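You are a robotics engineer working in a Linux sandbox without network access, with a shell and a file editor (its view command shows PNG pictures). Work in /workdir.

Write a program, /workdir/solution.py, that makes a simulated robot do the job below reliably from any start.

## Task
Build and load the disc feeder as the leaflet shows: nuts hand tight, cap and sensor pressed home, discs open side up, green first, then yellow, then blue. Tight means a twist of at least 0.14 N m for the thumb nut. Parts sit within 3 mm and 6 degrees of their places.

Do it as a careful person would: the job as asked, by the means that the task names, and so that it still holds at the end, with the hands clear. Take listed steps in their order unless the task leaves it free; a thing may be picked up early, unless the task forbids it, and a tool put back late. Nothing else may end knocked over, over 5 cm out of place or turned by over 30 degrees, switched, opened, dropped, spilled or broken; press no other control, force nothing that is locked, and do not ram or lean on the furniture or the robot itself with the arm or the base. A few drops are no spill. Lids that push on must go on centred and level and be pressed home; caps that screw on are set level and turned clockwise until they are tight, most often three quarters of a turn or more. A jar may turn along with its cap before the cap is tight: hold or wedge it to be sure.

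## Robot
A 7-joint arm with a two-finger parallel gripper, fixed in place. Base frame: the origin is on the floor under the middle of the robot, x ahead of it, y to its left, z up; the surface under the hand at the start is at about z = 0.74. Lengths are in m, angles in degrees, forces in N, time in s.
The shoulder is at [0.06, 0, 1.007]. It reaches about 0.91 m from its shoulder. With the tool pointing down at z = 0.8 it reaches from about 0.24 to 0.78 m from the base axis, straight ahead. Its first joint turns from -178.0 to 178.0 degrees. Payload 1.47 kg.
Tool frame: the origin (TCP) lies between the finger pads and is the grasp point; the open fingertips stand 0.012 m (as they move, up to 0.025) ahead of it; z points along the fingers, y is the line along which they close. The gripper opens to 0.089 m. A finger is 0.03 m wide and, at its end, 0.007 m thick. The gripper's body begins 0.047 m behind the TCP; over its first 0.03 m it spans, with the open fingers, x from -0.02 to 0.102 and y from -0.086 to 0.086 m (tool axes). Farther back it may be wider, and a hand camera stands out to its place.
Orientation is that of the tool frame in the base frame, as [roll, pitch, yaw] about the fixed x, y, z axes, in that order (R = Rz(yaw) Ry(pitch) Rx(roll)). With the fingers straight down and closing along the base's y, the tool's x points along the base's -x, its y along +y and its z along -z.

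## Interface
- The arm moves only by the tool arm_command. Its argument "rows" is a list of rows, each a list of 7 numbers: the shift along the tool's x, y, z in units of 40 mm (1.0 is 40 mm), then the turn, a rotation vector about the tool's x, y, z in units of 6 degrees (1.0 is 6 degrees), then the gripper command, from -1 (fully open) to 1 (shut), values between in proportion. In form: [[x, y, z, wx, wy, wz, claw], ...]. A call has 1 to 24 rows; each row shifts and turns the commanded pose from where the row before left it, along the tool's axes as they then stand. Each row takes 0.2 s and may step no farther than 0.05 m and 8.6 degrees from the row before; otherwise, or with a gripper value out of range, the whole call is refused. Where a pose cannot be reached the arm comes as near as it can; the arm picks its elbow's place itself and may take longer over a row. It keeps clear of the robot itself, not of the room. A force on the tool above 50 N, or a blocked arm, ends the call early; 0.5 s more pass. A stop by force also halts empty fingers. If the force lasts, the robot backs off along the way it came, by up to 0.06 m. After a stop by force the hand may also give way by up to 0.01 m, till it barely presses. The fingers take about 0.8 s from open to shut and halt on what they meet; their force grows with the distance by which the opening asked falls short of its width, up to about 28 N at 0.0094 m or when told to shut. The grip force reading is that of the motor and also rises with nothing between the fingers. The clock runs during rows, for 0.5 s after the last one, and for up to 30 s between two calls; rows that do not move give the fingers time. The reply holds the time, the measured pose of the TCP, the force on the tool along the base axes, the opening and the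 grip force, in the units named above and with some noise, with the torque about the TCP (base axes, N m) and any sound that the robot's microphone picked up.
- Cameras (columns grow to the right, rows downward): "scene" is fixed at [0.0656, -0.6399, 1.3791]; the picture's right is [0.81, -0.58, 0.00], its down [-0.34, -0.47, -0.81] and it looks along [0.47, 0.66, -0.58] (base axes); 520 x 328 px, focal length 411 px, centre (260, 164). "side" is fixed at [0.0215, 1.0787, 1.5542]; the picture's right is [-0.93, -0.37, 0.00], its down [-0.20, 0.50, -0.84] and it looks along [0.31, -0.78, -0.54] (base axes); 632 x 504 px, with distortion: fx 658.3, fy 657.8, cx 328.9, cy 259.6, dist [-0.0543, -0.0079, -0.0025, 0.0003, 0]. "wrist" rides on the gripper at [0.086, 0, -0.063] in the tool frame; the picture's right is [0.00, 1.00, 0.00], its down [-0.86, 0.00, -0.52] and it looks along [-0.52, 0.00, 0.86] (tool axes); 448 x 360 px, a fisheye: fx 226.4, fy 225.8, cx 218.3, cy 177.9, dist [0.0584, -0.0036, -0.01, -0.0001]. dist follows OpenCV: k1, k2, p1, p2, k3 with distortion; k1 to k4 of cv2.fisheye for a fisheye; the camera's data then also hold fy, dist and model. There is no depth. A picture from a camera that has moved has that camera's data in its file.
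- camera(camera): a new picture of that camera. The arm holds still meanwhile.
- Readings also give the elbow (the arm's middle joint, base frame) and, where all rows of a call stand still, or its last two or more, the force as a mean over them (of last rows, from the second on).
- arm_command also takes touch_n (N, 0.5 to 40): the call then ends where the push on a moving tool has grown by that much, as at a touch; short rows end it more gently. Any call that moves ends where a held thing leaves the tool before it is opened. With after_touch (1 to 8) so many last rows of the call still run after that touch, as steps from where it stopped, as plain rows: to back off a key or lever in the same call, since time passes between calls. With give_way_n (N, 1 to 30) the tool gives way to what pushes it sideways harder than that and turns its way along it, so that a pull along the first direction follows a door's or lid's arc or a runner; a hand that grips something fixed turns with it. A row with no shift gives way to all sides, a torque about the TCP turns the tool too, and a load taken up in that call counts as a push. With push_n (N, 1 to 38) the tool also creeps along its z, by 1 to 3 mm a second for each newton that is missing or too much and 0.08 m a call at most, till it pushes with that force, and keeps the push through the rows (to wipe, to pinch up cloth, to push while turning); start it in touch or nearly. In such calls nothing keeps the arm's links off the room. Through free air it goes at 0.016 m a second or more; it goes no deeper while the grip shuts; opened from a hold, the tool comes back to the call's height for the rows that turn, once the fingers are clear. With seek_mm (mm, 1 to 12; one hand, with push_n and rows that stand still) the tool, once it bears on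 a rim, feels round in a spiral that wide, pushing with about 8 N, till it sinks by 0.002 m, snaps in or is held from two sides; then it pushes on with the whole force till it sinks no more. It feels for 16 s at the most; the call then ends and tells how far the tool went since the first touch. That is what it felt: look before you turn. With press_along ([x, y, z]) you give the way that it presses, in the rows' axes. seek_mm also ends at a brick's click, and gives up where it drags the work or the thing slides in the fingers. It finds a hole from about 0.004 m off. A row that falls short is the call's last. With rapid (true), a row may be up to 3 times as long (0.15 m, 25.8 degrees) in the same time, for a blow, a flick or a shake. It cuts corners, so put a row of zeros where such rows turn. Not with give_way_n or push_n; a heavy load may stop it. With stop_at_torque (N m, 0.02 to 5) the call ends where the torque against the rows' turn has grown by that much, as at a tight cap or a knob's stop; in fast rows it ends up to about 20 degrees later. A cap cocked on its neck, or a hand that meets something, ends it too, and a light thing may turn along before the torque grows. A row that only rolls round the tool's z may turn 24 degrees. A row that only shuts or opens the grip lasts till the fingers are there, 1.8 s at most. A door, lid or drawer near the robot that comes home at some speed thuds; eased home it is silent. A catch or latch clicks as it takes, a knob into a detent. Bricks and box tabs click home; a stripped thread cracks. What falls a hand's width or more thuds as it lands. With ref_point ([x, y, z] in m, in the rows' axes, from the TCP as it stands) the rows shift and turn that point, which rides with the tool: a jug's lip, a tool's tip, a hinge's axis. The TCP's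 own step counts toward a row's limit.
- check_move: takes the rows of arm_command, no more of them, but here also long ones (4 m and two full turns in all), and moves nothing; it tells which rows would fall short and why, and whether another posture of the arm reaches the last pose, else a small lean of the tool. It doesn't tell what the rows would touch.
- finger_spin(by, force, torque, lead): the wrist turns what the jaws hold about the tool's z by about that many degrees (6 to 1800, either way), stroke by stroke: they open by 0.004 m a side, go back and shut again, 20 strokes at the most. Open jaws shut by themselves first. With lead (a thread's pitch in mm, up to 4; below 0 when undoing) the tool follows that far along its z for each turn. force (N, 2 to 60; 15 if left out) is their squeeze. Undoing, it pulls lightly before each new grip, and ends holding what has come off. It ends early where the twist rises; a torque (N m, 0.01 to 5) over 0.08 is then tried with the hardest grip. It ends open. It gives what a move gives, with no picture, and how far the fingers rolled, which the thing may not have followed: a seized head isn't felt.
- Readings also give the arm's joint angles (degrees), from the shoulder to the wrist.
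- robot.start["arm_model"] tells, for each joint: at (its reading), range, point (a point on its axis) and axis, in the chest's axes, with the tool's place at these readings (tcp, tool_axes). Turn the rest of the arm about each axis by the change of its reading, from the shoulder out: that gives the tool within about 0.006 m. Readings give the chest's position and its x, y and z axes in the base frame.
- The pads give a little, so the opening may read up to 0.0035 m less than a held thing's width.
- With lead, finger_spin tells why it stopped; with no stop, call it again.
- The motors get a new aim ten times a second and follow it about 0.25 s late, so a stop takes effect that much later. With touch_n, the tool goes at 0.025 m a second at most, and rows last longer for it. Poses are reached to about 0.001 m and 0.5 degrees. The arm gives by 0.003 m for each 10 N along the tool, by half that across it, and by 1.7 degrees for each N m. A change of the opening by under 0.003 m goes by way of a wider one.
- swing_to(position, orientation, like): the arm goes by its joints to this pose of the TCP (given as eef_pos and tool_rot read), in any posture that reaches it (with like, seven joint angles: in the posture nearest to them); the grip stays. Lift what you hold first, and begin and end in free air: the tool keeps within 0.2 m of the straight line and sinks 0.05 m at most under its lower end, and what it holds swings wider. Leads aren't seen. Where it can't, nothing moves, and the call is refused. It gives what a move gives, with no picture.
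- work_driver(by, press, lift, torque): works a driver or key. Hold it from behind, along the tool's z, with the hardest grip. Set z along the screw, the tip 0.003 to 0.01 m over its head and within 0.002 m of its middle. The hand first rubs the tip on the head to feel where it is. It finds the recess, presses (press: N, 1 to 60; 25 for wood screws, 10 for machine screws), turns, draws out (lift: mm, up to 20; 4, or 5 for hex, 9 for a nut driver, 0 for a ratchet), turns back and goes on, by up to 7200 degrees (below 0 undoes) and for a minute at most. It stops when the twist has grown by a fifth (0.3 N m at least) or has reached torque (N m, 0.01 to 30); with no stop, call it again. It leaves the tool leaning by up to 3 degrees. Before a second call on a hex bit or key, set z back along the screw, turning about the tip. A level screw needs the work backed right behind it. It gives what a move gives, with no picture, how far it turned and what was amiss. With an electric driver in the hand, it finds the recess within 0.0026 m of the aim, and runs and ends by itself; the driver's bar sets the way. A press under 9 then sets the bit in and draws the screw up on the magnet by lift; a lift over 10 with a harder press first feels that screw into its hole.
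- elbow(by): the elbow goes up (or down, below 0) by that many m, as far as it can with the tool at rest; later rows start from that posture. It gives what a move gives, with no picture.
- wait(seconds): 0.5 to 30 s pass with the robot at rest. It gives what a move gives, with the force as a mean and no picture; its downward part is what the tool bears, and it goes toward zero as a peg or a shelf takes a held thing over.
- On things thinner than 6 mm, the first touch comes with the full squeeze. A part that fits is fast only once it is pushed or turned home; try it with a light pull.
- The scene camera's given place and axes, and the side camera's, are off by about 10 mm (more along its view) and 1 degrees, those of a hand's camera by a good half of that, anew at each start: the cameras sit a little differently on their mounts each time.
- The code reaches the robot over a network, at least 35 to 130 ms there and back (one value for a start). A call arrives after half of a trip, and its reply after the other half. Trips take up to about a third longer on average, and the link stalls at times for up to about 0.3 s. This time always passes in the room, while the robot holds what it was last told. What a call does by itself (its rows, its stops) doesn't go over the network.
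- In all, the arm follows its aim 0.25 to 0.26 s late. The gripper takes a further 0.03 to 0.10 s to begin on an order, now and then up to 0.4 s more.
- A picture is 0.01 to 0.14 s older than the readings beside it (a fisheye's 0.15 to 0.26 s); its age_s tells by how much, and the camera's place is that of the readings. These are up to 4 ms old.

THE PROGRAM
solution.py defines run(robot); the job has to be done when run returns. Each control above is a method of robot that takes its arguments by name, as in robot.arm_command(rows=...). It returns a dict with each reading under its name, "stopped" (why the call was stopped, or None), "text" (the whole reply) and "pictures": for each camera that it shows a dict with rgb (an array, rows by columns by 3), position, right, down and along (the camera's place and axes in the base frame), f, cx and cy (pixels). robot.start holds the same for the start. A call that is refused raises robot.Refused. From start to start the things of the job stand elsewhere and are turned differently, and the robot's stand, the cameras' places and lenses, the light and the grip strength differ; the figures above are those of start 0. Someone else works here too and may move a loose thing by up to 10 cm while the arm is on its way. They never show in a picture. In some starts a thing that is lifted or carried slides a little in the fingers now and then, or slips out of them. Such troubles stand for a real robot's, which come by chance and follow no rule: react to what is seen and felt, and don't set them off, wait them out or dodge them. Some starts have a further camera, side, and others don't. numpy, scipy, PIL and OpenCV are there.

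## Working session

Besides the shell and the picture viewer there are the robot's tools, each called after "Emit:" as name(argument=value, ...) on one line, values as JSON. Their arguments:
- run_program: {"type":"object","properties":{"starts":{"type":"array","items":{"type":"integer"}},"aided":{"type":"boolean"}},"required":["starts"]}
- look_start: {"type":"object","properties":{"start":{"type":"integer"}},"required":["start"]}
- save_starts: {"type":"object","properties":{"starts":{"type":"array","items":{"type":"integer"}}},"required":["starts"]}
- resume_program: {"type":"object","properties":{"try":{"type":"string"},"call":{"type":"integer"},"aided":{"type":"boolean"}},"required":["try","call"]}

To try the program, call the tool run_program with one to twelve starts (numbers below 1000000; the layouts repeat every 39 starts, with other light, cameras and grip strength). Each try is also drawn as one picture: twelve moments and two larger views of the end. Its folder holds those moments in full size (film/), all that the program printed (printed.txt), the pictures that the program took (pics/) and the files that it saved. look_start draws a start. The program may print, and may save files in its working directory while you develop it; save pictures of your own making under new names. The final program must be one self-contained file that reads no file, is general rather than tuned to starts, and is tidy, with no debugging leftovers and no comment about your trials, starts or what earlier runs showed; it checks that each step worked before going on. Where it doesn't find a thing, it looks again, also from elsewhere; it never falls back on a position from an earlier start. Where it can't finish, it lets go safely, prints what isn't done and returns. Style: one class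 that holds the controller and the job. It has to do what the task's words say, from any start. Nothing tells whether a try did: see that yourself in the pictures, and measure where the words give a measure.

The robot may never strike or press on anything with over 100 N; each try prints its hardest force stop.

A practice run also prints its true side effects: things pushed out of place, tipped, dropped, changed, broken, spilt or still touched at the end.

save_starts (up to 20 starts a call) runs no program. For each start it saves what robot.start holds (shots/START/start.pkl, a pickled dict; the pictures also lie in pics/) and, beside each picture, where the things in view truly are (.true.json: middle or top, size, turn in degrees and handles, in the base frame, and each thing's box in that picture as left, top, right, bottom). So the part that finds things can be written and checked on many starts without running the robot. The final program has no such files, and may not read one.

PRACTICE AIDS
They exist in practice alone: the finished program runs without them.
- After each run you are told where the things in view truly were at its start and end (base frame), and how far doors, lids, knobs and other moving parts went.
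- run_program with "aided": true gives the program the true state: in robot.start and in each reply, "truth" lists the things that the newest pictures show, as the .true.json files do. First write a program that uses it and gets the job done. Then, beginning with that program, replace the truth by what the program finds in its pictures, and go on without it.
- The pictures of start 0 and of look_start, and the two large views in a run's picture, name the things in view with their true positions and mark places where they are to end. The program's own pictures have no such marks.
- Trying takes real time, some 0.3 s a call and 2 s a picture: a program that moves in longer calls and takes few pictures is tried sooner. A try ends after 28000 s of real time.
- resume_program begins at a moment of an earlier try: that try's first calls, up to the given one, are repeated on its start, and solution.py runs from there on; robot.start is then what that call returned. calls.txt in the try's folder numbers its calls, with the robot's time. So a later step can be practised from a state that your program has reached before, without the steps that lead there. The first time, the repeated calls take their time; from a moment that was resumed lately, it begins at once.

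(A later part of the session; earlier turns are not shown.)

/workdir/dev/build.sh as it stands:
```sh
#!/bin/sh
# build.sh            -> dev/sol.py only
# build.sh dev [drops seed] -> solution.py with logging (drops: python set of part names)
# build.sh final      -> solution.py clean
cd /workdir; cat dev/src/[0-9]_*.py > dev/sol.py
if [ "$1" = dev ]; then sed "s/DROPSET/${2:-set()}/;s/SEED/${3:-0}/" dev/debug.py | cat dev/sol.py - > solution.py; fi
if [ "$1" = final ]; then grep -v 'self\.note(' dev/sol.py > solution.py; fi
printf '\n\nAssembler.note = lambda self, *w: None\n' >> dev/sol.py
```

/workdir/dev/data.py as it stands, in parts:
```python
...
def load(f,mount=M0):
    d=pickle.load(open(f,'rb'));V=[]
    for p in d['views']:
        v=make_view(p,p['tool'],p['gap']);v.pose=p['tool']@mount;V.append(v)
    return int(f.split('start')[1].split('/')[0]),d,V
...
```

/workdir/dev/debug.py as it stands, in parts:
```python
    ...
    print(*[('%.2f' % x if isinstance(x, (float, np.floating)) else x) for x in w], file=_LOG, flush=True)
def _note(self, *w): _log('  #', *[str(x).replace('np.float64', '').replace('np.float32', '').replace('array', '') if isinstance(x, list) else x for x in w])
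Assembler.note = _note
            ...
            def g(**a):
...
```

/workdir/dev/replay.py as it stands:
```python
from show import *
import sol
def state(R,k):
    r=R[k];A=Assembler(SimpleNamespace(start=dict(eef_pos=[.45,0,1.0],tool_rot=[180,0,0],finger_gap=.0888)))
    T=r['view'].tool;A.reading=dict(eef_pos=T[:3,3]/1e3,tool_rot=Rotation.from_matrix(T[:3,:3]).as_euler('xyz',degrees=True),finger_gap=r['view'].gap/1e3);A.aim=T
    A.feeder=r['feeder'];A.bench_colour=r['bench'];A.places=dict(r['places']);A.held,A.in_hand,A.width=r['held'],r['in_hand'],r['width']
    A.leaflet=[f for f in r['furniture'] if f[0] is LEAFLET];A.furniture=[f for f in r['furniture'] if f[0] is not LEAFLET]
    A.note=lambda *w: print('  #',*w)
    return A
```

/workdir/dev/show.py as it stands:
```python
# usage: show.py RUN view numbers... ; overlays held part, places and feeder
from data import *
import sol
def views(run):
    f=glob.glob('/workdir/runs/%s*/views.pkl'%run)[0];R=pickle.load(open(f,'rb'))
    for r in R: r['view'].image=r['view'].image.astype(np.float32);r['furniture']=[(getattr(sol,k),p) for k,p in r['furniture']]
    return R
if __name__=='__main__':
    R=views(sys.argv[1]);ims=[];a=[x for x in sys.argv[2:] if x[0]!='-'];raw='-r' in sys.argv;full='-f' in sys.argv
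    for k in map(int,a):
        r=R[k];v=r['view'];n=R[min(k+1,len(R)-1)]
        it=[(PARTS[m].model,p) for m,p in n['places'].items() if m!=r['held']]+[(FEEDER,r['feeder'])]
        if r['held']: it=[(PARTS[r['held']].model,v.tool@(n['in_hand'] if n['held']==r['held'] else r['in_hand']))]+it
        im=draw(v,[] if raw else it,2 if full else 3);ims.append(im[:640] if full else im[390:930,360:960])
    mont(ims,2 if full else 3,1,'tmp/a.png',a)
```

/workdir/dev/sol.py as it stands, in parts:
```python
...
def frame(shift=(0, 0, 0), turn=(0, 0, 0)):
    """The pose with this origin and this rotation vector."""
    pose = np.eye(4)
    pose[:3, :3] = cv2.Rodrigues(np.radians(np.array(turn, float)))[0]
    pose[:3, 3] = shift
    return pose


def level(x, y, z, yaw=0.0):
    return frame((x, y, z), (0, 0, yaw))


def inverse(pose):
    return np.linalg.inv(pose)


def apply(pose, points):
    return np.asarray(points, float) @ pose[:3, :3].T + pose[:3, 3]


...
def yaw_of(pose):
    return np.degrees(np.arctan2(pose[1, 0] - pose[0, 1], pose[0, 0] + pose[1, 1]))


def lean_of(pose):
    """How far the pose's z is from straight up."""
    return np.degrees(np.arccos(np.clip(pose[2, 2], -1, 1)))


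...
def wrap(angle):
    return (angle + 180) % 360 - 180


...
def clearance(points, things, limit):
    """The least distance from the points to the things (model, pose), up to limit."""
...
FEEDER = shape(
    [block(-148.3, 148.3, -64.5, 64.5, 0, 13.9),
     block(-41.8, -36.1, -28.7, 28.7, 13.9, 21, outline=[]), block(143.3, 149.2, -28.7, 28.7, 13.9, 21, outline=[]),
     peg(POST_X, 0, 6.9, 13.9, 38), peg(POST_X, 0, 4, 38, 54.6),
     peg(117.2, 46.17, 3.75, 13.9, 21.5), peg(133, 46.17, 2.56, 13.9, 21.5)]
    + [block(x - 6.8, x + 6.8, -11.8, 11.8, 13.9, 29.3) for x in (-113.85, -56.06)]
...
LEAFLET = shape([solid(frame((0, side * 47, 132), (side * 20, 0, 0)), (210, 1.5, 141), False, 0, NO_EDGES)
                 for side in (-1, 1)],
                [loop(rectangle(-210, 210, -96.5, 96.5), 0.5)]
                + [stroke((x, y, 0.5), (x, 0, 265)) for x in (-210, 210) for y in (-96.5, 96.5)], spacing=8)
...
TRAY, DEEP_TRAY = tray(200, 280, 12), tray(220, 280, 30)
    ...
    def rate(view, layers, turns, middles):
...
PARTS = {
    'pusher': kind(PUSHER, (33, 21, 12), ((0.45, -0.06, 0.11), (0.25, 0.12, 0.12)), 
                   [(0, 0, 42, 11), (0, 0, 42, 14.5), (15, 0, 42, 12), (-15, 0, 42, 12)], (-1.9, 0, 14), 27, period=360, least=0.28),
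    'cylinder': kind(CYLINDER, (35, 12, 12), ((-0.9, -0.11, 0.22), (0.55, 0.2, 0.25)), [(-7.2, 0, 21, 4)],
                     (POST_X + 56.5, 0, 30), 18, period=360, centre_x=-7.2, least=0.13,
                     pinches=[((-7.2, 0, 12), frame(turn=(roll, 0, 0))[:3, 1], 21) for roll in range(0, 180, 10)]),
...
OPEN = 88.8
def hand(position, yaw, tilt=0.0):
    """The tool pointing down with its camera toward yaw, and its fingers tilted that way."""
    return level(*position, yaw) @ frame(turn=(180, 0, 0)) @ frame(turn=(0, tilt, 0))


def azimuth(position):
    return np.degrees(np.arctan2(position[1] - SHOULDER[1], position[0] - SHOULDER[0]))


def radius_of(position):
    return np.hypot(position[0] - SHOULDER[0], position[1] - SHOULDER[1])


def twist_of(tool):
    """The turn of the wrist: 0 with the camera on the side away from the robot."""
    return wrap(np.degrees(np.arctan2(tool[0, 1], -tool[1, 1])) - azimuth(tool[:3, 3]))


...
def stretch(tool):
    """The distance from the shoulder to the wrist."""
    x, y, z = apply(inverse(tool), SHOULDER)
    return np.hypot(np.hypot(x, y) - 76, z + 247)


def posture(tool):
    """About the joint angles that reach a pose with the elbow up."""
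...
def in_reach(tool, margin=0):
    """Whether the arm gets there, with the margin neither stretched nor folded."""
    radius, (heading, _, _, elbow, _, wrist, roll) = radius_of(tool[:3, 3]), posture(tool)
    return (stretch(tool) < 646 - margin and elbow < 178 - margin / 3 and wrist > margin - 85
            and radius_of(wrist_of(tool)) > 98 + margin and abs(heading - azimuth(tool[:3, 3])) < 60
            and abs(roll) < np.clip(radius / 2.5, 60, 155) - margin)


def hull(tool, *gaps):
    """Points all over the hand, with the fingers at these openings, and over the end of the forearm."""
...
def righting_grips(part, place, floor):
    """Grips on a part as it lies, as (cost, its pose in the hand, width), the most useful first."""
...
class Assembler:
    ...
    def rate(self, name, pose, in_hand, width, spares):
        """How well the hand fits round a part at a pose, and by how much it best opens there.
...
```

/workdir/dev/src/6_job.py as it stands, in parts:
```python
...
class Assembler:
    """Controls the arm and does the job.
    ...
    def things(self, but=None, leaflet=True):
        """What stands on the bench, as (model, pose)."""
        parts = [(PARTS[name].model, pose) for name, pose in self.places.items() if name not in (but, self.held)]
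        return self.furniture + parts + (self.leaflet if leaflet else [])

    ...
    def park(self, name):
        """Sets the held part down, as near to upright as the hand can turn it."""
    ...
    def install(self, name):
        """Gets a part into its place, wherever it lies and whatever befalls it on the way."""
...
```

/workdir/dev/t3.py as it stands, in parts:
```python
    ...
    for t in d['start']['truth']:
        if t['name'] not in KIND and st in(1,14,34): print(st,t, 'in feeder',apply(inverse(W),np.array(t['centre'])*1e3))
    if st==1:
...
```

```bash
cd /workdir/dev && sed -i 's/for fitting in (True, False)\[lean_of(place) > 20:\]:/for fitting in (True, False) if lean_of(place) < 20 else (False,):/' src/6_job.py && ./build.sh dev && cat > t_plan.py <<'EOF'
# planner and flow on all layouts from the true places, with a kinematic mock
from replay import *
import json,time,sol
def layout(st):
    T={}
    for f in glob.glob('/workdir/shots/%d/pics/*.true.json'%st):
        d=json.load(open(f))
        for t in (d if isinstance(d,list) else d['things']): T[(t['name'],round(t['centre'][0],2),round(t['centre'][1],2))]=t
    return list(T.values())
FE=pickle.load(open('/workdir/tmp/feed0.pkl','rb'))
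class Mock:
    Refused=KeyError
    def __init__(s): s.T=hand((450,0,1050),0);s.gap=OPEN;s.start=s.read();s.calls=0;s.low=(99,'');s.far=0;s.swings=0
    def read(s,stop=None): return dict(eef_pos=s.T[:3,3]/1e3,tool_rot=Rotation.from_matrix(s.T[:3,:3]).as_euler('xyz',degrees=True),finger_gap=s.gap/1e3,stopped=stop,text='snap',**{'joint angles':list(posture(s.T))})
    def check(s):
        A=s.A;P=hull(s.T,s.gap);who=sys._getframe(3).f_code.co_name
        if A.held and who in('follow',): P=np.r_[P,apply(s.T@A.in_hand,PARTS[A.held].corners)]
        c=min(clearance(P,A.things(but=A._name),10),P[:,2].min()-740)
        if c<s.low[0]: s.low=(round(float(c),1),A._name+':'+who)
        s.far+=not in_reach(s.T,-5)
    def arm_command(s,rows,**o):
        s.calls+=1
        for r in rows:
            assert np.linalg.norm(r[:3])*40<=50 and np.linalg.norm(r[3:6])*6<=8.6,r
            s.T=s.T@frame(np.array(r[:3])*40,np.array(r[3:6])*6);g=OPEN*(1-r[6])/2
            w=s.A.width if s.A.held else s.A._w if sys._getframe(3).f_code.co_name=='pick' and sys._getframe(2).f_code.co_name=='set_fingers' else 0
            s.gap=max(g,w);s.check()
        if 'push_n' in o: s.T=s.A._seat
        return s.read()
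    def swing_to(s,position,orientation,like):
        s.calls+=1;s.swings+=1;s.T=frame(np.array(position)*1e3,Rotation.from_euler('xyz',orientation,degrees=True).as_rotvec(degrees=True));s.check();return s.read()
    def wait(s,seconds): return s.read()
    def finger_spin(s,**o): s.gap=32;return s.read('twist')
class Blind(Assembler):
    def look(s): return SimpleNamespace(tool=s.tool)
    def inspect(s,name): pass
    def check_hold(s): return 0
    def is_home(s,name): s.places[name]=s.feeder@PARTS[name].goal;return True
    def plan_grip(s,name): g=Assembler.plan_grip(s,name);s._w=g[1];return g
    def seat(s,name,goal): s._seat=goal@inverse(s.in_hand);return Assembler.seat(s,name,goal)
    def note(s,*w):
        if w[0]=='grip' and w[-1]>1: s.story.append('%s:tilt%.0f'%(s._name[:6],w[-1]))
        if w[0]=='park': s.story.append('%s:park(%.0f,%.0f)'%(s._name[:6],w[3],w[5]))
        if w[0]=='MISHAP': s.story.append(str(w[2]))
sol.fit=lambda model,start,*a,**k: SimpleNamespace(pose=start,support=1,merit=1)
def world(st):
    R=Mock();A=R.A=Blind(R);A.story=[];_,x,y,yaw=FE[st];W=A.feeder=level(x*1e3,y*1e3,740,yaw);L=layout(st);A.furniture=[(FEEDER,W)]
    names={'pusher block':['pusher'],'air cylinder':['cylinder'],'magazine bridge':['bridge'],'magazine tube':['tube'],'test disc':['green disc','yellow disc','blue disc'],'light sensor':['sensor'],'thumb nut':['first nut','second nut'],'pivot cap':['cap']}
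    for t in L:
        P=level(t['centre'][0]*1e3,t['centre'][1]*1e3,t['foot_top_z'][0]*1e3,t['yaw'])
        if t['name']=='leaflet': A.leaflet=[(LEAFLET,P)]
        elif t['name']=='kitting tray': A.furniture.append((TRAY,P))
        elif names.get(t['name']): A.places[names[t['name']].pop(0)]=P
    if not A.leaflet: A.leaflet=[(LEAFLET,W@level(0,310,0))]
    return R,A
if __name__=='__main__':
  for st in map(int,sys.argv[1:]):
    R,A=world(st);t=time.time()
    for n in PARTS:
        A._name=n
        if n not in A.places: A.places[n]=A.feeder@PARTS[n].goal;A.story.append('('+n+')');continue
        try: A.install(n)
        except RuntimeError as e: A.story.append('FATAL %s'%e);A.held=None;A.places[n]=A.feeder@PARTS[n].goal
    print(st,'calls',R.calls,R.swings,'low',R.low,'far',R.far,A.story,'%.0fs'%(time.time()-t),flush=True)
EOF
export OMP_NUM_THREADS=1; (timeout 560 python3 t_plan.py $(seq 0 2 38) > ../tmp/o0 2>&1 &  timeout 560 python3 t_plan.py $(seq 1 2 38) > ../tmp/o1 2>&1; wait); cat ../tmp/o0 ../tmp/o1 | cut -c1-260
```

```text
0 calls 146 24 low (2.3, 'blue disc:seat') far 0 [] 42s
2 calls 216 70 low (1.0, 'yellow disc:park') far 0 ['sensor:tilt30', 'sensor:park(30,0)', 'tube:tilt50', 'tube:park(50,0)', 'yellow:tilt10', 'yellow:park(10,0)'] 51s
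4 calls 143 24 low (2.3, 'blue disc:seat') far 0 [] 28s
6 calls 146 24 low (2.3, 'blue disc:seat') far 0 [] 33s
8 calls 143 24 low (2.3, 'blue disc:seat') far 0 [] 37s
10 calls 171 43 low (0.5, 'green disc:park') far 0 ['bridge:tilt40', 'green :tilt10', 'green :park(8,2)'] 44s
12 calls 196 66 low (1.9, 'sensor:park') far 0 ['sensor:tilt50', 'sensor:park(50,0)', 'second:tilt10'] 38s
14 calls 163 45 low (2.3, 'blue disc:seat') far 0 ['FATAL there is no clear way for the hand', 'tube:tilt50', 'tube:park(50,0)'] 44s
16 calls 143 24 low (2.3, 'blue disc:seat') far 0 ['cap:tilt10'] 43s
18 calls 177 47 low (1.2, 'green disc:park') far 0 ['cap:tilt20', 'green :tilt60', 'green :park(60,0)'] 45s
20 calls 143 24 low (2.3, 'blue disc:seat') far 0 [] 37s
22 calls 148 24 low (1.9, 'first nut:set_fingers') far 0 ['first :tilt10'] 36s
24 calls 144 24 low (2.3, 'blue disc:seat') far 0 [] 42s
26 calls 145 24 low (2.3, 'blue disc:seat') far 0 [] 32s
1 calls 155 25 low (2.1, 'cylinder:pick') far 2 ['tube:tilt10', 'tube:park(10,0)'] 56s
3 calls 146 24 low (2.3, 'blue disc:seat') far 0 [] 47s
5 calls 146 24 low (2.3, 'blue disc:seat') far 0 ['cylind:tilt10'] 48s
7 calls 181 52 low (2.3, 'blue disc:seat') far 0 ['pusher:tilt40', 'pusher:park(40,0)'] 40s
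9 calls 147 29 low (1.9, 'yellow disc:pick') far 0 ['FATAL the hand has no room to grip the tube', 'yellow:tilt20', 'yellow:park(20,0)'] 53s
11 calls 172 34 low (0.5, 'yellow disc:park') far 0 ['sensor:tilt10', 'sensor:park(10,0)', 'yellow:tilt10', 'yellow:park(10,0)'] 45s
13 calls 185 47 low (1.0, 'yellow disc:park') far 0 ['tube:tilt50', 'tube:park(50,0)', 'yellow:tilt10', 'yellow:park(10,0)'] 44s
15 calls 146 24 low (2.1, 'bridge:pick') far 0 ['cylind:tilt10'] 32s
17 calls 168 48 low (0.5, 'green disc:park') far 0 ['green :tilt50', 'green :park(50,0)', 'FATAL the hand has no room to grip the blue disc'] 29s
19 calls 144 24 low (2.3, 'blue disc:seat') far 0 [] 36s
21 calls 186 58 low (0.5, 'blue disc:park') far 0 ['second:tilt30', 'blue d:tilt50', 'blue d:park(50,0)'] 38s
```

```bash
cd /workdir/dev && cat > t_why.py <<'EOF'
from t_plan import *
st,n=int(sys.argv[1]),sys.argv[2]
R,A=world(st);A._name=n;p=PARTS[n];P=A.places[n]
for m in list(PARTS)[:list(PARTS).index(n)]: A.places[m]=A.feeder@PARTS[m].goal
print(st,n,'r',radius_of(P[:3,3]),'az',azimuth(P[:3,3]),'in feeder',(inverse(A.feeder)@P)[:3,3],'in leaflet',(inverse(A.leaflet[0][1])@P)[:3,3],'leaflet seen',any(t['name']=='leaflet' for t in layout(st)),'leaflet normal vs az',wrap(yaw_of(A.leaflet[0][1])+90-azimuth(P[:3,3])))
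G=righting_grips(p,P,740);print(len(G),'grips')
rows=[]
for c,ih,w in G:
    t=P@inverse(ih);cl=[clearance(hull(t,w,w+7),[q],30) for q in A.things(but=n)]
    rows.append((round(min(cl),1),int(np.argmin(cl))==len(cl)-1,round(c),round(180-lean_of(t)),round(twist_of(t)),round(stretch(t)),ih[:3,3].round(),A.rate(n,P,ih,w,(7,12,20))))
for r in sorted(rows,key=lambda r:-r[0])[:5]: print(r)
EOF
export OMP_NUM_THREADS=1; (python3 t_why.py 9 tube; python3 t_why.py 17 'blue disc') > ../tmp/o0 2>&1 & (python3 t_why.py 2 'yellow disc'; python3 t_why.py 11 sensor;  for n in 'green disc' 'yellow disc' 'blue disc' cap sensor 'first nut' 'second nut' bridge cylinder; do python3 t_why.py 14 "$n" | head -1; done) > ../tmp/o1 2>&1; wait; cat ../tmp/o0 ../tmp/o1 | sed 's/np.float64//g' | cut -c1-200
```

```text
9 tube r 866.7514061136561 az 34.18509074345629 in feeder [240.42 275.77   0.  ] in leaflet [240.42 -34.23   0.  ] leaflet seen False leaflet normal vs az 10.8149092565437
200 grips
((1.5), True, 20, 60, 32, 631, array([-25.,   0.,  41.]), None)
((0.6), True, 19, 60, 32, 632, array([-30.,   0.,  41.]), None)
((-0.0), True, 17, 60, 32, 633, array([-25.,   0.,  39.]), None)
((-0.2), True, 17, 60, 31, 633, array([-35.,   0.,  41.]), None)
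((-0.2), True, 19, 60, 31, 634, array([-40.,  -0.,  41.]), None)
17 blue disc r 832.6830129166801 az -30.291107841921264 in feeder [-225.57  255.27    0.  ] in leaflet [-225.57  -54.73    0.  ] leaflet seen False leaflet normal vs az -14.708892158078726
89 grips
((-0.9), True, 17, 60, 39, 622, array([-20.,   0.,  26.]), None)
((-1.0), True, 13, 50, 39, 633, array([-19.,   0.,  25.]), None)
((-1.1), True, 13, 60, 39, 624, array([-20.,   0.,  23.]), None)
((-1.2), True, 15, 50, 39, 630, array([-14.,   0.,  28.]), None)
((-1.3), True, 18, 50, 39, 628, array([-14.,   0.,  30.]), None)
2 yellow disc r 223.27113561766106 az 2.823960289242356 in feeder [-302. -144.    4.] in leaflet [-340.05 -422.71    4.  ] leaflet seen True leaflet normal vs az 4.176039710757635
610 grips
((8.9), False, 15, 20, 0, 237, array([14., -0., 34.]), ((9.394088121256791), 20))
((8.9), False, 16, 20, -15, 235, array([14.,  0., 34.]), ((8.902214237614523), 20))
((8.9), False, 16, 20, 15, 234, array([14.,  0., 34.]), ((8.890393536923561), 20))
((8.8), False, 12, 10, 0, 192, array([ 7., -0., 34.]), ((9.394105751768574), 20))
((8.2), False, 16, 20, -30, 228, array([14.,  0., 34.]), ((8.398770890877195), 20))
11 sensor r 301.3104711091203 az 46.34472438870233 in feeder [  41.01 -176.78    0.  ] in leaflet [  41.01 -486.78    0.  ] leaflet seen False leaflet normal vs az -1.344724388702332
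441 grips
((18.3), False, 12, 10, -15, 181, array([-3., -0., 40.]), ((8.915413760757492), 20))
((17.4), False, 13, 10, -15, 176, array([ 2., -0., 40.]), ((8.907346995310439), 20))
((16.6), False, 15, 10, -15, 172, array([ 7., -0., 40.]), ((8.89901340088587), 20))
((15.8), False, 9, 10, -15, 182, array([-3., -0., 38.]), ((8.916112573368052), 20))
((15.0), False, 10, 10, -15, 177, array([ 2., -0., 38.]), ((8.908068729568212), 20))
14 green disc r 333.95209237254375 az 33.02386755579664 in feeder [ -58.69 -153.44    0.  ] in leaflet [ -62.53 -419.78    0.  ] leaflet seen True leaflet normal vs az 21.97613244420336
14 yellow disc r 290.25850547399983 az 47.79270236571328 in feeder [-142.13 -190.21    0.  ] in leaflet [-151.09 -441.51    0.  ] leaflet seen True leaflet normal vs az 7.207297634286704
14 blue disc r 370.6049109226698 az 65.78635305270447 in feeder [-259.51 -133.64    4.  ] in leaflet [-256.86 -365.41    4.  ] leaflet seen True leaflet normal vs az -10.78635305270447
14 cap r 380.8214804865923 az 86.23596513509428 in feeder [-379.01 -193.75    0.  ] in leaflet [-384.98 -403.85    0.  ] leaflet seen True leaflet normal vs az -31.23596513509426
14 sensor r 620.0193545366144 az 4.6255058706050685 in feeder [273.65  -7.78   4.  ] in leaflet [ 290.05 -334.04    4.  ] leaflet seen True leaflet normal vs az 50.37449412939492
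14 first nut r 334.6072324382723 az 17.568538051817367 in feeder [  26.16 -183.14    0.  ] in leaflet [  15.88 -463.76    0.  ] leaflet seen True leaflet normal vs az 37.43146194818263
14 second nut r 530.2263667529181 az -13.302394383049045 in feeder [ 323.15 -201.53    0.  ] in leaflet [ 305.16 -533.44    0.  ] leaflet seen True leaflet normal vs az 68.30239438304903
14 bridge r 557.9767020225845 az -3.3905801229661545 in feeder [ 289.21 -109.6     4.  ] in leaflet [ 287.69 -437.02    4.  ] leaflet seen True leaflet normal vs az 58.390580122966156
14 cylinder r 554.6043634880634 az 60.985533042877826 in feeder [-280.72   53.03    4.  ] in leaflet [-245.34 -177.89    4.  ] leaflet seen True leaflet normal vs az -5.985533042877819
```

Emit:
run_program(starts=[3,6], aided=true)

```text
start 3: the program ran to its end; ended at 1078 s after 425 calls; force stops 0; side effects: none; picture: runs/019_start3/film.png
truly, at the start (base frame, m): pusher block middle [0.188, 0.443, 0.759], turned 46.0 degrees; air cylinder middle [0.189, 0.617, 0.761], turned -49.0 degrees; magazine bridge middle [0.639, 0.304, 0.752], turned -46.0 degrees; magazine tube middle [0.587, 0.156, 0.784], turned -129.0 degrees; test disc middle [0.499, 0.559, 0.752], turned -153.0 degrees; test disc middle [0.289, 0.647, 0.756], turned 37.0 degrees; test disc middle [0.102, 0.463, 0.752], turned -40.0 degrees; light sensor middle [0.393, 0.282, 0.757], turned 74.0 degrees; thumb nut middle [0.493, 0.1, 0.746], turned 179.0 degrees; thumb nut middle [0.573, 0.495, 0.746], turned -79.0 degrees; pivot cap middle [0.322, 0.33, 0.748], turned 76.0 degrees; kitting tray middle [0.635, 0.24, 0.746], turned -49.0 degrees
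truly, at the end (base frame, m): pusher block middle [0.429, 0.453, 0.773], turned -45.0 degrees; air cylinder middle [0.375, 0.507, 0.787], turned -45.0 degrees; magazine bridge middle [0.47, 0.411, 0.789], turned -45.0 degrees; magazine tube middle [0.471, 0.411, 0.827], turned -99.0 degrees; test disc middle [0.472, 0.411, 0.766], turned 145.0 degrees; test disc middle [0.289, 0.647, 0.756], turned 37.0 degrees; test disc middle [0.102, 0.463, 0.752], turned -40.0 degrees; light sensor middle [0.551, 0.395, 0.771], turned -45.0 degrees; thumb nut middle [0.436, 0.376, 0.803], turned -149.0 degrees; thumb nut middle [0.505, 0.445, 0.803], turned -157.0 degrees; pivot cap middle [0.335, 0.546, 0.794], turned 165.0 degrees; linen tray middle [0.009, 0.794, 0.755], turned -45.0 degrees; kitting tray middle [0.209, 0.634, 0.746], turned -46.0 degrees; grey sock middle [-0.271, 1.01, 0.745], its own corners (two of the hem, then the upper outer ends) [[-0.33, 1.187, 0.748], [-0.346, 0.971, 0.744], [-0.155, 0.853, 0.744], [-0.12, 0.92, 0.748]], the middle of its top edge [-0.276, 1.04, 0.744], 100% lying open
green disc: the green disc is not where it was
Stopped: the hand has no room to grip the green disc. Not fitted: green disc, yellow disc, blue disc.

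start 6: the program ran to its end; ended at 858 s after 352 calls; force stops 0; side effects: none; picture: runs/019_start6/film.png
truly, at the start (base frame, m): pusher block middle [0.284, 0.216, 0.759], turned -20.0 degrees; air cylinder middle [0.231, 0.488, 0.761], turned 61.0 degrees; magazine bridge middle [0.621, 0.074, 0.752], turned -39.0 degrees; magazine tube middle [0.654, 0.262, 0.78], turned 74.0 degrees; test disc middle [0.598, 0.313, 0.752], turned 136.0 degrees; test disc middle [0.373, 0.624, 0.752], turned -2.0 degrees; test disc middle [0.169, 0.302, 0.752], turned 155.0 degrees; light sensor middle [0.71, 0.201, 0.757], turned 127.0 degrees; thumb nut middle [0.402, 0.155, 0.746], turned -71.0 degrees; thumb nut middle [0.353, 0.119, 0.746], turned 16.0 degrees; pivot cap middle [0.293, 0.46, 0.751], turned 117.0 degrees
truly, at the end (base frame, m): pusher block middle [0.465, 0.276, 0.773], turned -45.0 degrees; air cylinder middle [0.411, 0.329, 0.787], turned -45.0 degrees; magazine bridge middle [0.506, 0.234, 0.789], turned -45.0 degrees; magazine tube middle [0.506, 0.234, 0.827], turned 89.0 degrees; test disc middle [0.507, 0.234, 0.766], turned 167.0 degrees; test disc middle [0.505, 0.235, 0.79], turned -30.0 degrees; test disc middle [0.506, 0.233, 0.814], turned 140.0 degrees; light sensor middle [0.586, 0.218, 0.771], turned -45.0 degrees; thumb nut middle [0.54, 0.269, 0.803], turned -90.0 degrees; thumb nut middle [0.471, 0.199, 0.803], turned 13.0 degrees; pivot cap middle [0.371, 0.369, 0.794], turned -169.0 degrees; kitting tray middle [0.624, 0.011, 0.746], turned -42.0 degrees; kitting tray middle [0.246, 0.458, 0.746], turned -45.0 degrees; leaflet middle [0.682, 0.491, 0.873], turned -52.0 degrees
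The feeder is built and loaded.
```

```bash
cd /workdir; for s in 3 6; do grep "# home\|# seat\|# seek\|# spun\|MISHAP\|fallen" runs/019_start$s/log.txt | cut -c1-150; echo; done; grep -o "^[0-9]* align<[a-z_]*.*dev [0-9]* dz -*[0-9]*" runs/019_start[36]/log.txt | awk '{d=$(NF-2); if (d>=6) print $1,$2,$(NF-2),$NF}' | head -40
```

```text
  # seat [ 0.08  0.68 -0.15] False
  # home pusher 0.84 0.07 [-0.02  0.46 -0.57  0.43]
  # seat [ 0.12  0.86 -0.47] False
  # home cylinder 0.65 0.40 [-0.2   0.49 -0.76  0.64]
  # seat [-0.07 -0.31 -0.09] True
  # home sensor 0.94 0.28 [-0.07 -0.18 -0.33  0.53]
  # seat [ 0.21  0.64 -0.17] False
  # home bridge 0.85 0.58 [-0.31  0.54 -0.39  0.29]
  # seat [0.24 0.4  1.82] False
  # seek [-0.29  0.22 -2.83] True
  # home cap 0.86 0.24 [-0.09 -0.04  1.73  0.09]
  # seat [-0.22 -0.02  5.63] False
  # spun [0.13 0.43 3.13] strokes: 7
  # spun [ 0.03 -0.27 -0.97] strokes: 6
  # spun [ 0.03 -0.07  0.63] stopped: the twist at the wrist rose to the torque asked for
  # home first nut 0.76 0.40 [ 0.03  0.04 -0.6   0.12]
  # seat [-0.14 -0.15  5.7 ] False
  # spun [0.35 0.38 3.43] strokes: 7
  # spun [ 0.15 -0.02  0.23] strokes: 6
  # spun [-0.65 -0.12 -0.97] strokes: 7
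  # spun [-0.95 -0.02 -0.17] stopped: the twist at the wrist rose to the torque asked for
  # home second nut 0.89 0.32 [-0.06  0.09 -0.6   0.44]
  # seat [ 0.59  0.56 -0.73] False
  # home tube 0.63 1.00 [ 0.01  0.07 -1.72  0.26]
  # seat [ 0.08  0.38 -0.2 ] False
  # home green disc 0.74 0.04 [ 0.57  0.96 -2.91  1.57]
  # home green disc 0.70 0.04 [ 0.62  0.88 -2.73  1.5 ]
  # home green disc 0.68 0.04 [ 0.67  0.89 -2.77  1.55]
  # home green disc 0.73 0.04 [ 0.66  0.87 -2.47  1.5 ]
  # home green disc 0.72 0.04 [ 0.61  0.86 -2.67  1.46]
  # home green disc 0.65 0.04 [ 0.59  0.88 -2.19  1.5 ]
  # fallen green disc [((0.44), 14, (0.13), ([481., 333., 775.]), 78), ((0.29), -2, (0.12), ([471., 357., 818.]), 99), ((0.32), 3, (0.13), ([485., 354
  # fallen green disc [((0.67), 5, (0.4), ([-154.,  832.,  760.]), 129), ((0.65), 4, (0.0), ([-101.,  888.,  756.]), 47), ((0.62), 4, (0.0), ([-103., 
  # MISHAP green disc the green disc is not where it was
  # fallen green disc [((0.49), 13, (0.42), ([-123.,  875.,  759.]), 109), ((0.56), 13, (0.29), ([-31., 924., 776.]), 72), ((0.37), 4, (0.48), ([-48.,

  # seat [ 0.44 -0.05 -0.13] False
  # home pusher 0.83 0.06 [ 0.08  0.07 -0.16  0.47]
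  # seat [ 0.53 -0.19 -0.22] False
  # home cylinder 0.66 0.35 [ 0.02  0.41 -0.2   0.38]
  # seat [0.26 0.22 5.39] False
  # seek [-0.04  0.22 -0.31] True
  # home sensor 0.93 0.41 [-0.17  0.09 -0.15  0.51]
  # seat [ 0.67  0.35 -0.13] False
  # home bridge 0.88 0.58 [-0.03  0.31 -0.6   0.29]
  # seat [ 1.41 -0.67  5.77] False
  # seek [ 1.6  -1.48 -0.73] True
  # home cap 0.76 0.18 [-0.22  0.08  1.76  0.08]
  # seat [0.02 0.07 5.96] False
  # spun [-0.86 -0.84  3.77] strokes: 7
  # spun [-0.26  0.26  0.67] strokes: 6
  # spun [-0.56 -0.24  0.27] stopped: the twist at the wrist rose to the torque asked for
  # home first nut 0.82 0.39 [-0.19 -0.06 -0.66  0.37]
  # seat [-0.13  0.18  6.09] False
  # spun [0.04 0.02 2.28] strokes: 7
  # spun [-0.16  0.42  1.78] strokes: 6
  # spun [-0.36  0.72  0.68] stopped: the twist at the wrist rose to the torque asked for
  # home second nut 0.91 0.34 [-0.18  0.03 -0.21  0.31]
  # seat [0.57 0.38 0.1 ] False
  # home tube 0.67 1.00 [ 0.08 -0.09 -1.41  0.23]
  # seat [ 0.03 -0.07 -0.96] False
  # home green disc 0.78 0.04 [ 0.48  0.51 -2.65  0.82]
  # home green disc 0.85 0.05 [ 0.41  0.44 -2.67  0.66]
  # seat [-0.05  0.11 -0.62] False
  # home yellow disc 0.92 0.13 [-0.93  0.29 -1.57  1.15]
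  # seat [-0.69 -0.37 -0.17] False
  # home blue disc 0.87 0.18 [ 0.34 -0.37 -2.23  0.17]

runs/019_start3/log.txt:2 align<find_feeder<explore 6 0
runs/019_start3/log.txt:75 align<hover<pick 8 -7
runs/019_start3/log.txt:210 align<hover<pick 6 -5
runs/019_start3/log.txt:319 align<follow<travel 7 -1
runs/019_start3/log.txt:328 align<follow<travel 19 0
runs/019_start3/log.txt:329 align<follow<travel 94 -0
runs/019_start3/log.txt:330 align<follow<travel 8 0
runs/019_start3/log.txt:386 align<follow<travel 7 -5
runs/019_start3/log.txt:387 align<follow<travel 6 -6
runs/019_start3/log.txt:388 align<follow<travel 7 -7
runs/019_start3/log.txt:414 align<follow<travel 8 -6
runs/019_start6/log.txt:2 align<find_feeder<explore 18 0
```

```bash
cd /workdir && grep "^3[12][0-9] \|^33[01] " runs/019_start3/log.txt | sed 's/ F \[[^]]*\]//' | cut -c1-170 | tail -22; sed -n '/== install cap/,/== install first/p' runs/019_start6/log.txt | grep -v "set_fingers\|view" | cut -c1-170;  sed -n '/== install sensor/,/== install bri/p' runs/019_start6/log.txt | grep  "#\|press\|align<bring" | cut -c1-170
```

```text
311 follow<travel<hover 18  [495.9 381.3 930.4] gap 88.8 J [ 59  24 -19  94   3  64  90]   
312 align<hover<look_at   [495.3 382.  931.8] gap 88.8 J [47 23 -5 93 -4 65 94]   dev 2 dz -2
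315 follow<travel<hover 18  [507.6 450.1 927. ] gap 88.8 J [37 35 12 75 -8 70  4]   
318 follow<travel<hover 1  [507.7 450.  927.2] gap 88.8 J [37 35 12 75 -8 70  4]   
319 align<follow<travel   [484.3 425.9 921.4] gap 88.8 J [ 45  19   0 103   0  46   0]   dev 7 dz -1
320 align<follow<travel   [460.1 401.5 917.1] gap 88.8 J [ 45   8   0 124   0  24   0]   dev 3 dz -0
321 align<follow<travel   [437.2 377.4 919.3] gap 88.8 J [ 45   1   0 141  -2   3   2]   dev 2 dz -1
322 align<follow<travel   [413.  354.2 919.5] gap 88.9 J [ 44  -2   1 154   2 -18  -1]   dev 3 dz -1
323 align<follow<travel   [394.9 335.8 919. ] gap 88.5 J [ 44  -1   1 163  -1 -37   0]   dev 2 dz -1
324 align<follow<travel   [395.  336.  899.8] gap 88.5 J [ 44   4   1 162  -1 -42   0]   dev 0 dz 0
327 follow<travel<hover 1  [395.  335.9 919.4] gap 89.0 J [ 44  -1   1 163  -1 -37   0]   
328 align<follow<travel   [402.  348.2 920.1] gap 88.4 J [ 36   0  -7 152 -53 -27  30]   dev 19 dz 0
329 align<follow<travel   [408.1 361.5 919.1] gap 88.4 J [ 89  -5 -41 141  73  12 -91]   dev 94 dz -0
330 align<follow<travel   [414.3 373.9 919. ] gap 88.8 J [ 56   0 -13 135  55  27 -85]   dev 8 dz 0
331 align<follow<travel   [420.  386.3 919.1] gap 88.4 J [  8   6  33 126  35  36 -80]   dev 4 dz -4
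== install cap cpu 59
154 follow<travel<hover 12  [295.9 465.6 833.5] F [-0.1 -0.5 -0.7] gap 88.8 J [ 50  20  14 115  -7  46   8]   
  # settle cap 0.77 23.37 rival 0.56 22.87 lean 0.00 180.00 [ 0.12 -0.91 -0.03]
  # newest 0.78
  # grip [-6.   -0.   28.19] [-109.58 -142.8    -0.  ] 16 20 twist -3.09 lean 0.00
157 follow<travel<pick 5  [295.4 464.8 788.7] F [-0.3  0.8 -0.9] gap 36.4 J [ 51  25  13 116  -9  40  10]   
  # settle cap 0.61 19.41 rival 0.48 18.53 lean 0.00 180.00 [ 0.08 -0.52  0.1 ]
  # newest 0.65
160 align<pick<install   [296.8 463.9 792.2] F [-0.3  0.  -0.4] gap 36.4 J [ 50  24  13 116  -8  40   9]   dev 0 dz 0
161 pick<install<work 3 {'touch_n': 6} [296.3 463.2 770.9] F [ 0.6 -0.9  0.8] gap 36.4 J [ 51  27  12 117  -9  37  10]   
  # gripped 0.54 [-1.24  0.16 -0.  ] [-0.01 -1.12  0.07]
165 pick<install<work 3 {'touch_n': 14} [295.2 464.7 783.1] F [-0.2 -0.2  0.4] gap 16.1 J [ 51  26  13 117  -9  39   9]   
166 follow<travel<bring 12  [365.9 373.2 838.5] F [-0.2  0.7 -0.1] gap 16.1 J [ 25  14  26 124  -9  44 -78]   
  # hold 0.45 [0.   0.01 0.04] [-0.  0.  0.] <
  # hold 0.48 [ 0.49  0.01 -0.07] [-0.    1.67  0.  ] 
169 align<bring<put   [366.3 373.6 826.2] F [-0.5 -0.3  0.4] gap 16.1 J [ 26  16  26 124 -10  42 -77]   dev 0 dz 0
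  # hold 0.40 [0.   0.01 0.06] [-0.  0.  0.] <
  # hold 0.42 [ 0.53  0.01 -0.01] [-0.    1.84  0.  ] 
172 press<seat<put 11 {'push_n': 6} [367.5 372.9 819.3] F [ 0.8 -3.6  5. ] gap 16.1 J [ 26  17  25 124 -11  41 -76]   
  # seat [ 1.41 -0.67  5.77] False
173 press<seat<put 6 {'push_n': 25, 'seek_mm': 3} [367.5 371.9 812.8] F [ 0.4  0.4 -0.4] gap 16.1 J [ 26  17  25 125 -12  39 -76] STOP stopped in row 6: it sank and bears
  # seek [ 1.6  -1.48 -0.73] True
175 release<put<install 3  [366.7 372.1 835. ] F [-0.6  0.9  0. ] gap 25.3 J [ 25  14  26 125 -10  42 -77]   
176 install<work<run 3  [366.2 371.6 858.8] F [0.1 0.  0.7] gap 88.3 J [ 24  11  27 124  -8  46 -79]   
  # home cap 0.76 0.18 [-0.22  0.08  1.76  0.08]
== install first nut cpu 66
  # settle sensor 0.84 99.21 rival 0.85 79.49 lean 0.01 0.01 [0.15 0.18 0.06]
  # newest 0.84
  # grip [-0.   -0.   39.19] [  -0. -180.   -0.] 20 20 twist -69.90 lean 0.01
  # settle sensor 0.82 90.21 rival 0.84 83.08 lean 0.01 0.01 [-0.29 -0.   -0.08]
  # newest 0.86
  # gripped 0.79 [-0.29  0.23 -0.01] [-0.87 -0.28 -0.29]
  # hold 0.83 [ 0.01 -0.02 -0.06] [ 0.  0. -0.] <
  # hold 0.87 [ 0.62 -0.02 -0.41] [0.02 0.45 0.  ] 
120 align<bring<put   [586.6 218.4 804. ] F [-0.8  0.8  0.4] gap 19.8 J [  15   31    9  104   -7   46 -108]   dev 0 dz -0
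  # hold 0.80 [ 0.01  0.01 -0.01] [0. 0. 0.] <
  # hold 0.84 [ 0.6   0.02 -0.35] [0.01 0.42 0.  ] 
123 press<seat<put 10 {'push_n': 6} [586.6 218.6 798. ] F [-2.2 -1.4  5.9] gap 19.8 J [  15   31    9  104   -7   45 -108]   
  # seat [0.26 0.22 5.39] False
124 press<seat<put 6 {'push_n': 25, 'seek_mm': 3} [586.3 218.5 792.3] F [-1.   0.1 -0.5] gap 19.8 J [  14   32    9  104   -7   45 -108] STOP stopped in row 6: it sank an
  # seek [-0.04  0.22 -0.31] True
  # home sensor 0.93 0.41 [-0.17  0.09 -0.15  0.51]
```

```bash
cd /workdir && ls dev dev/src && wc -l dev/src/* && cat dev/build.sh
```

```text
dev:
an1.py
ba.py
build.sh
crop.py
data.py
debug.py
feed0.py
lib0.py
m_base.py
m_base2.py
m_base3.py
m_base4.py
m_parts.py
meas.py
mont.py
ortho.py
refine.py
replay.py
show.py
sol.py
src
src_013
stats.py
sum.sh
surv.py
surv_filled.py
t2.py
t3.py
t4.py
t5.py
t_cal.py
t_col.py
t_cyl.py
t_det.py
t_fur.py
t_plan.py
t_surv.py
t_why.py

dev/src:
1_geometry.py
2_shapes.py
3_vision.py
4_search.py
5_plan.py
6_job.py
   84 dev/src/1_geometry.py
  221 dev/src/2_shapes.py
  174 dev/src/3_vision.py
  173 dev/src/4_search.py
  246 dev/src/5_plan.py
  625 dev/src/6_job.py
 1523 total
#!/bin/sh
# build.sh            -> dev/sol.py only
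# build.sh dev [drops seed] -> solution.py with logging (drops: python set of part names)
# build.sh final      -> solution.py clean
cd /workdir; cat dev/src/[0-9]_*.py > dev/sol.py
if [ "$1" = dev ]; then sed "s/DROPSET/${2:-set()}/;s/SEED/${3:-0}/" dev/debug.py | cat dev/sol.py - > solution.py; fi
if [ "$1" = final ]; then grep -v 'self\.note(' dev/sol.py > solution.py; fi
printf '\n\nAssembler.note = lambda self, *w: None\n' >> dev/sol.py
```

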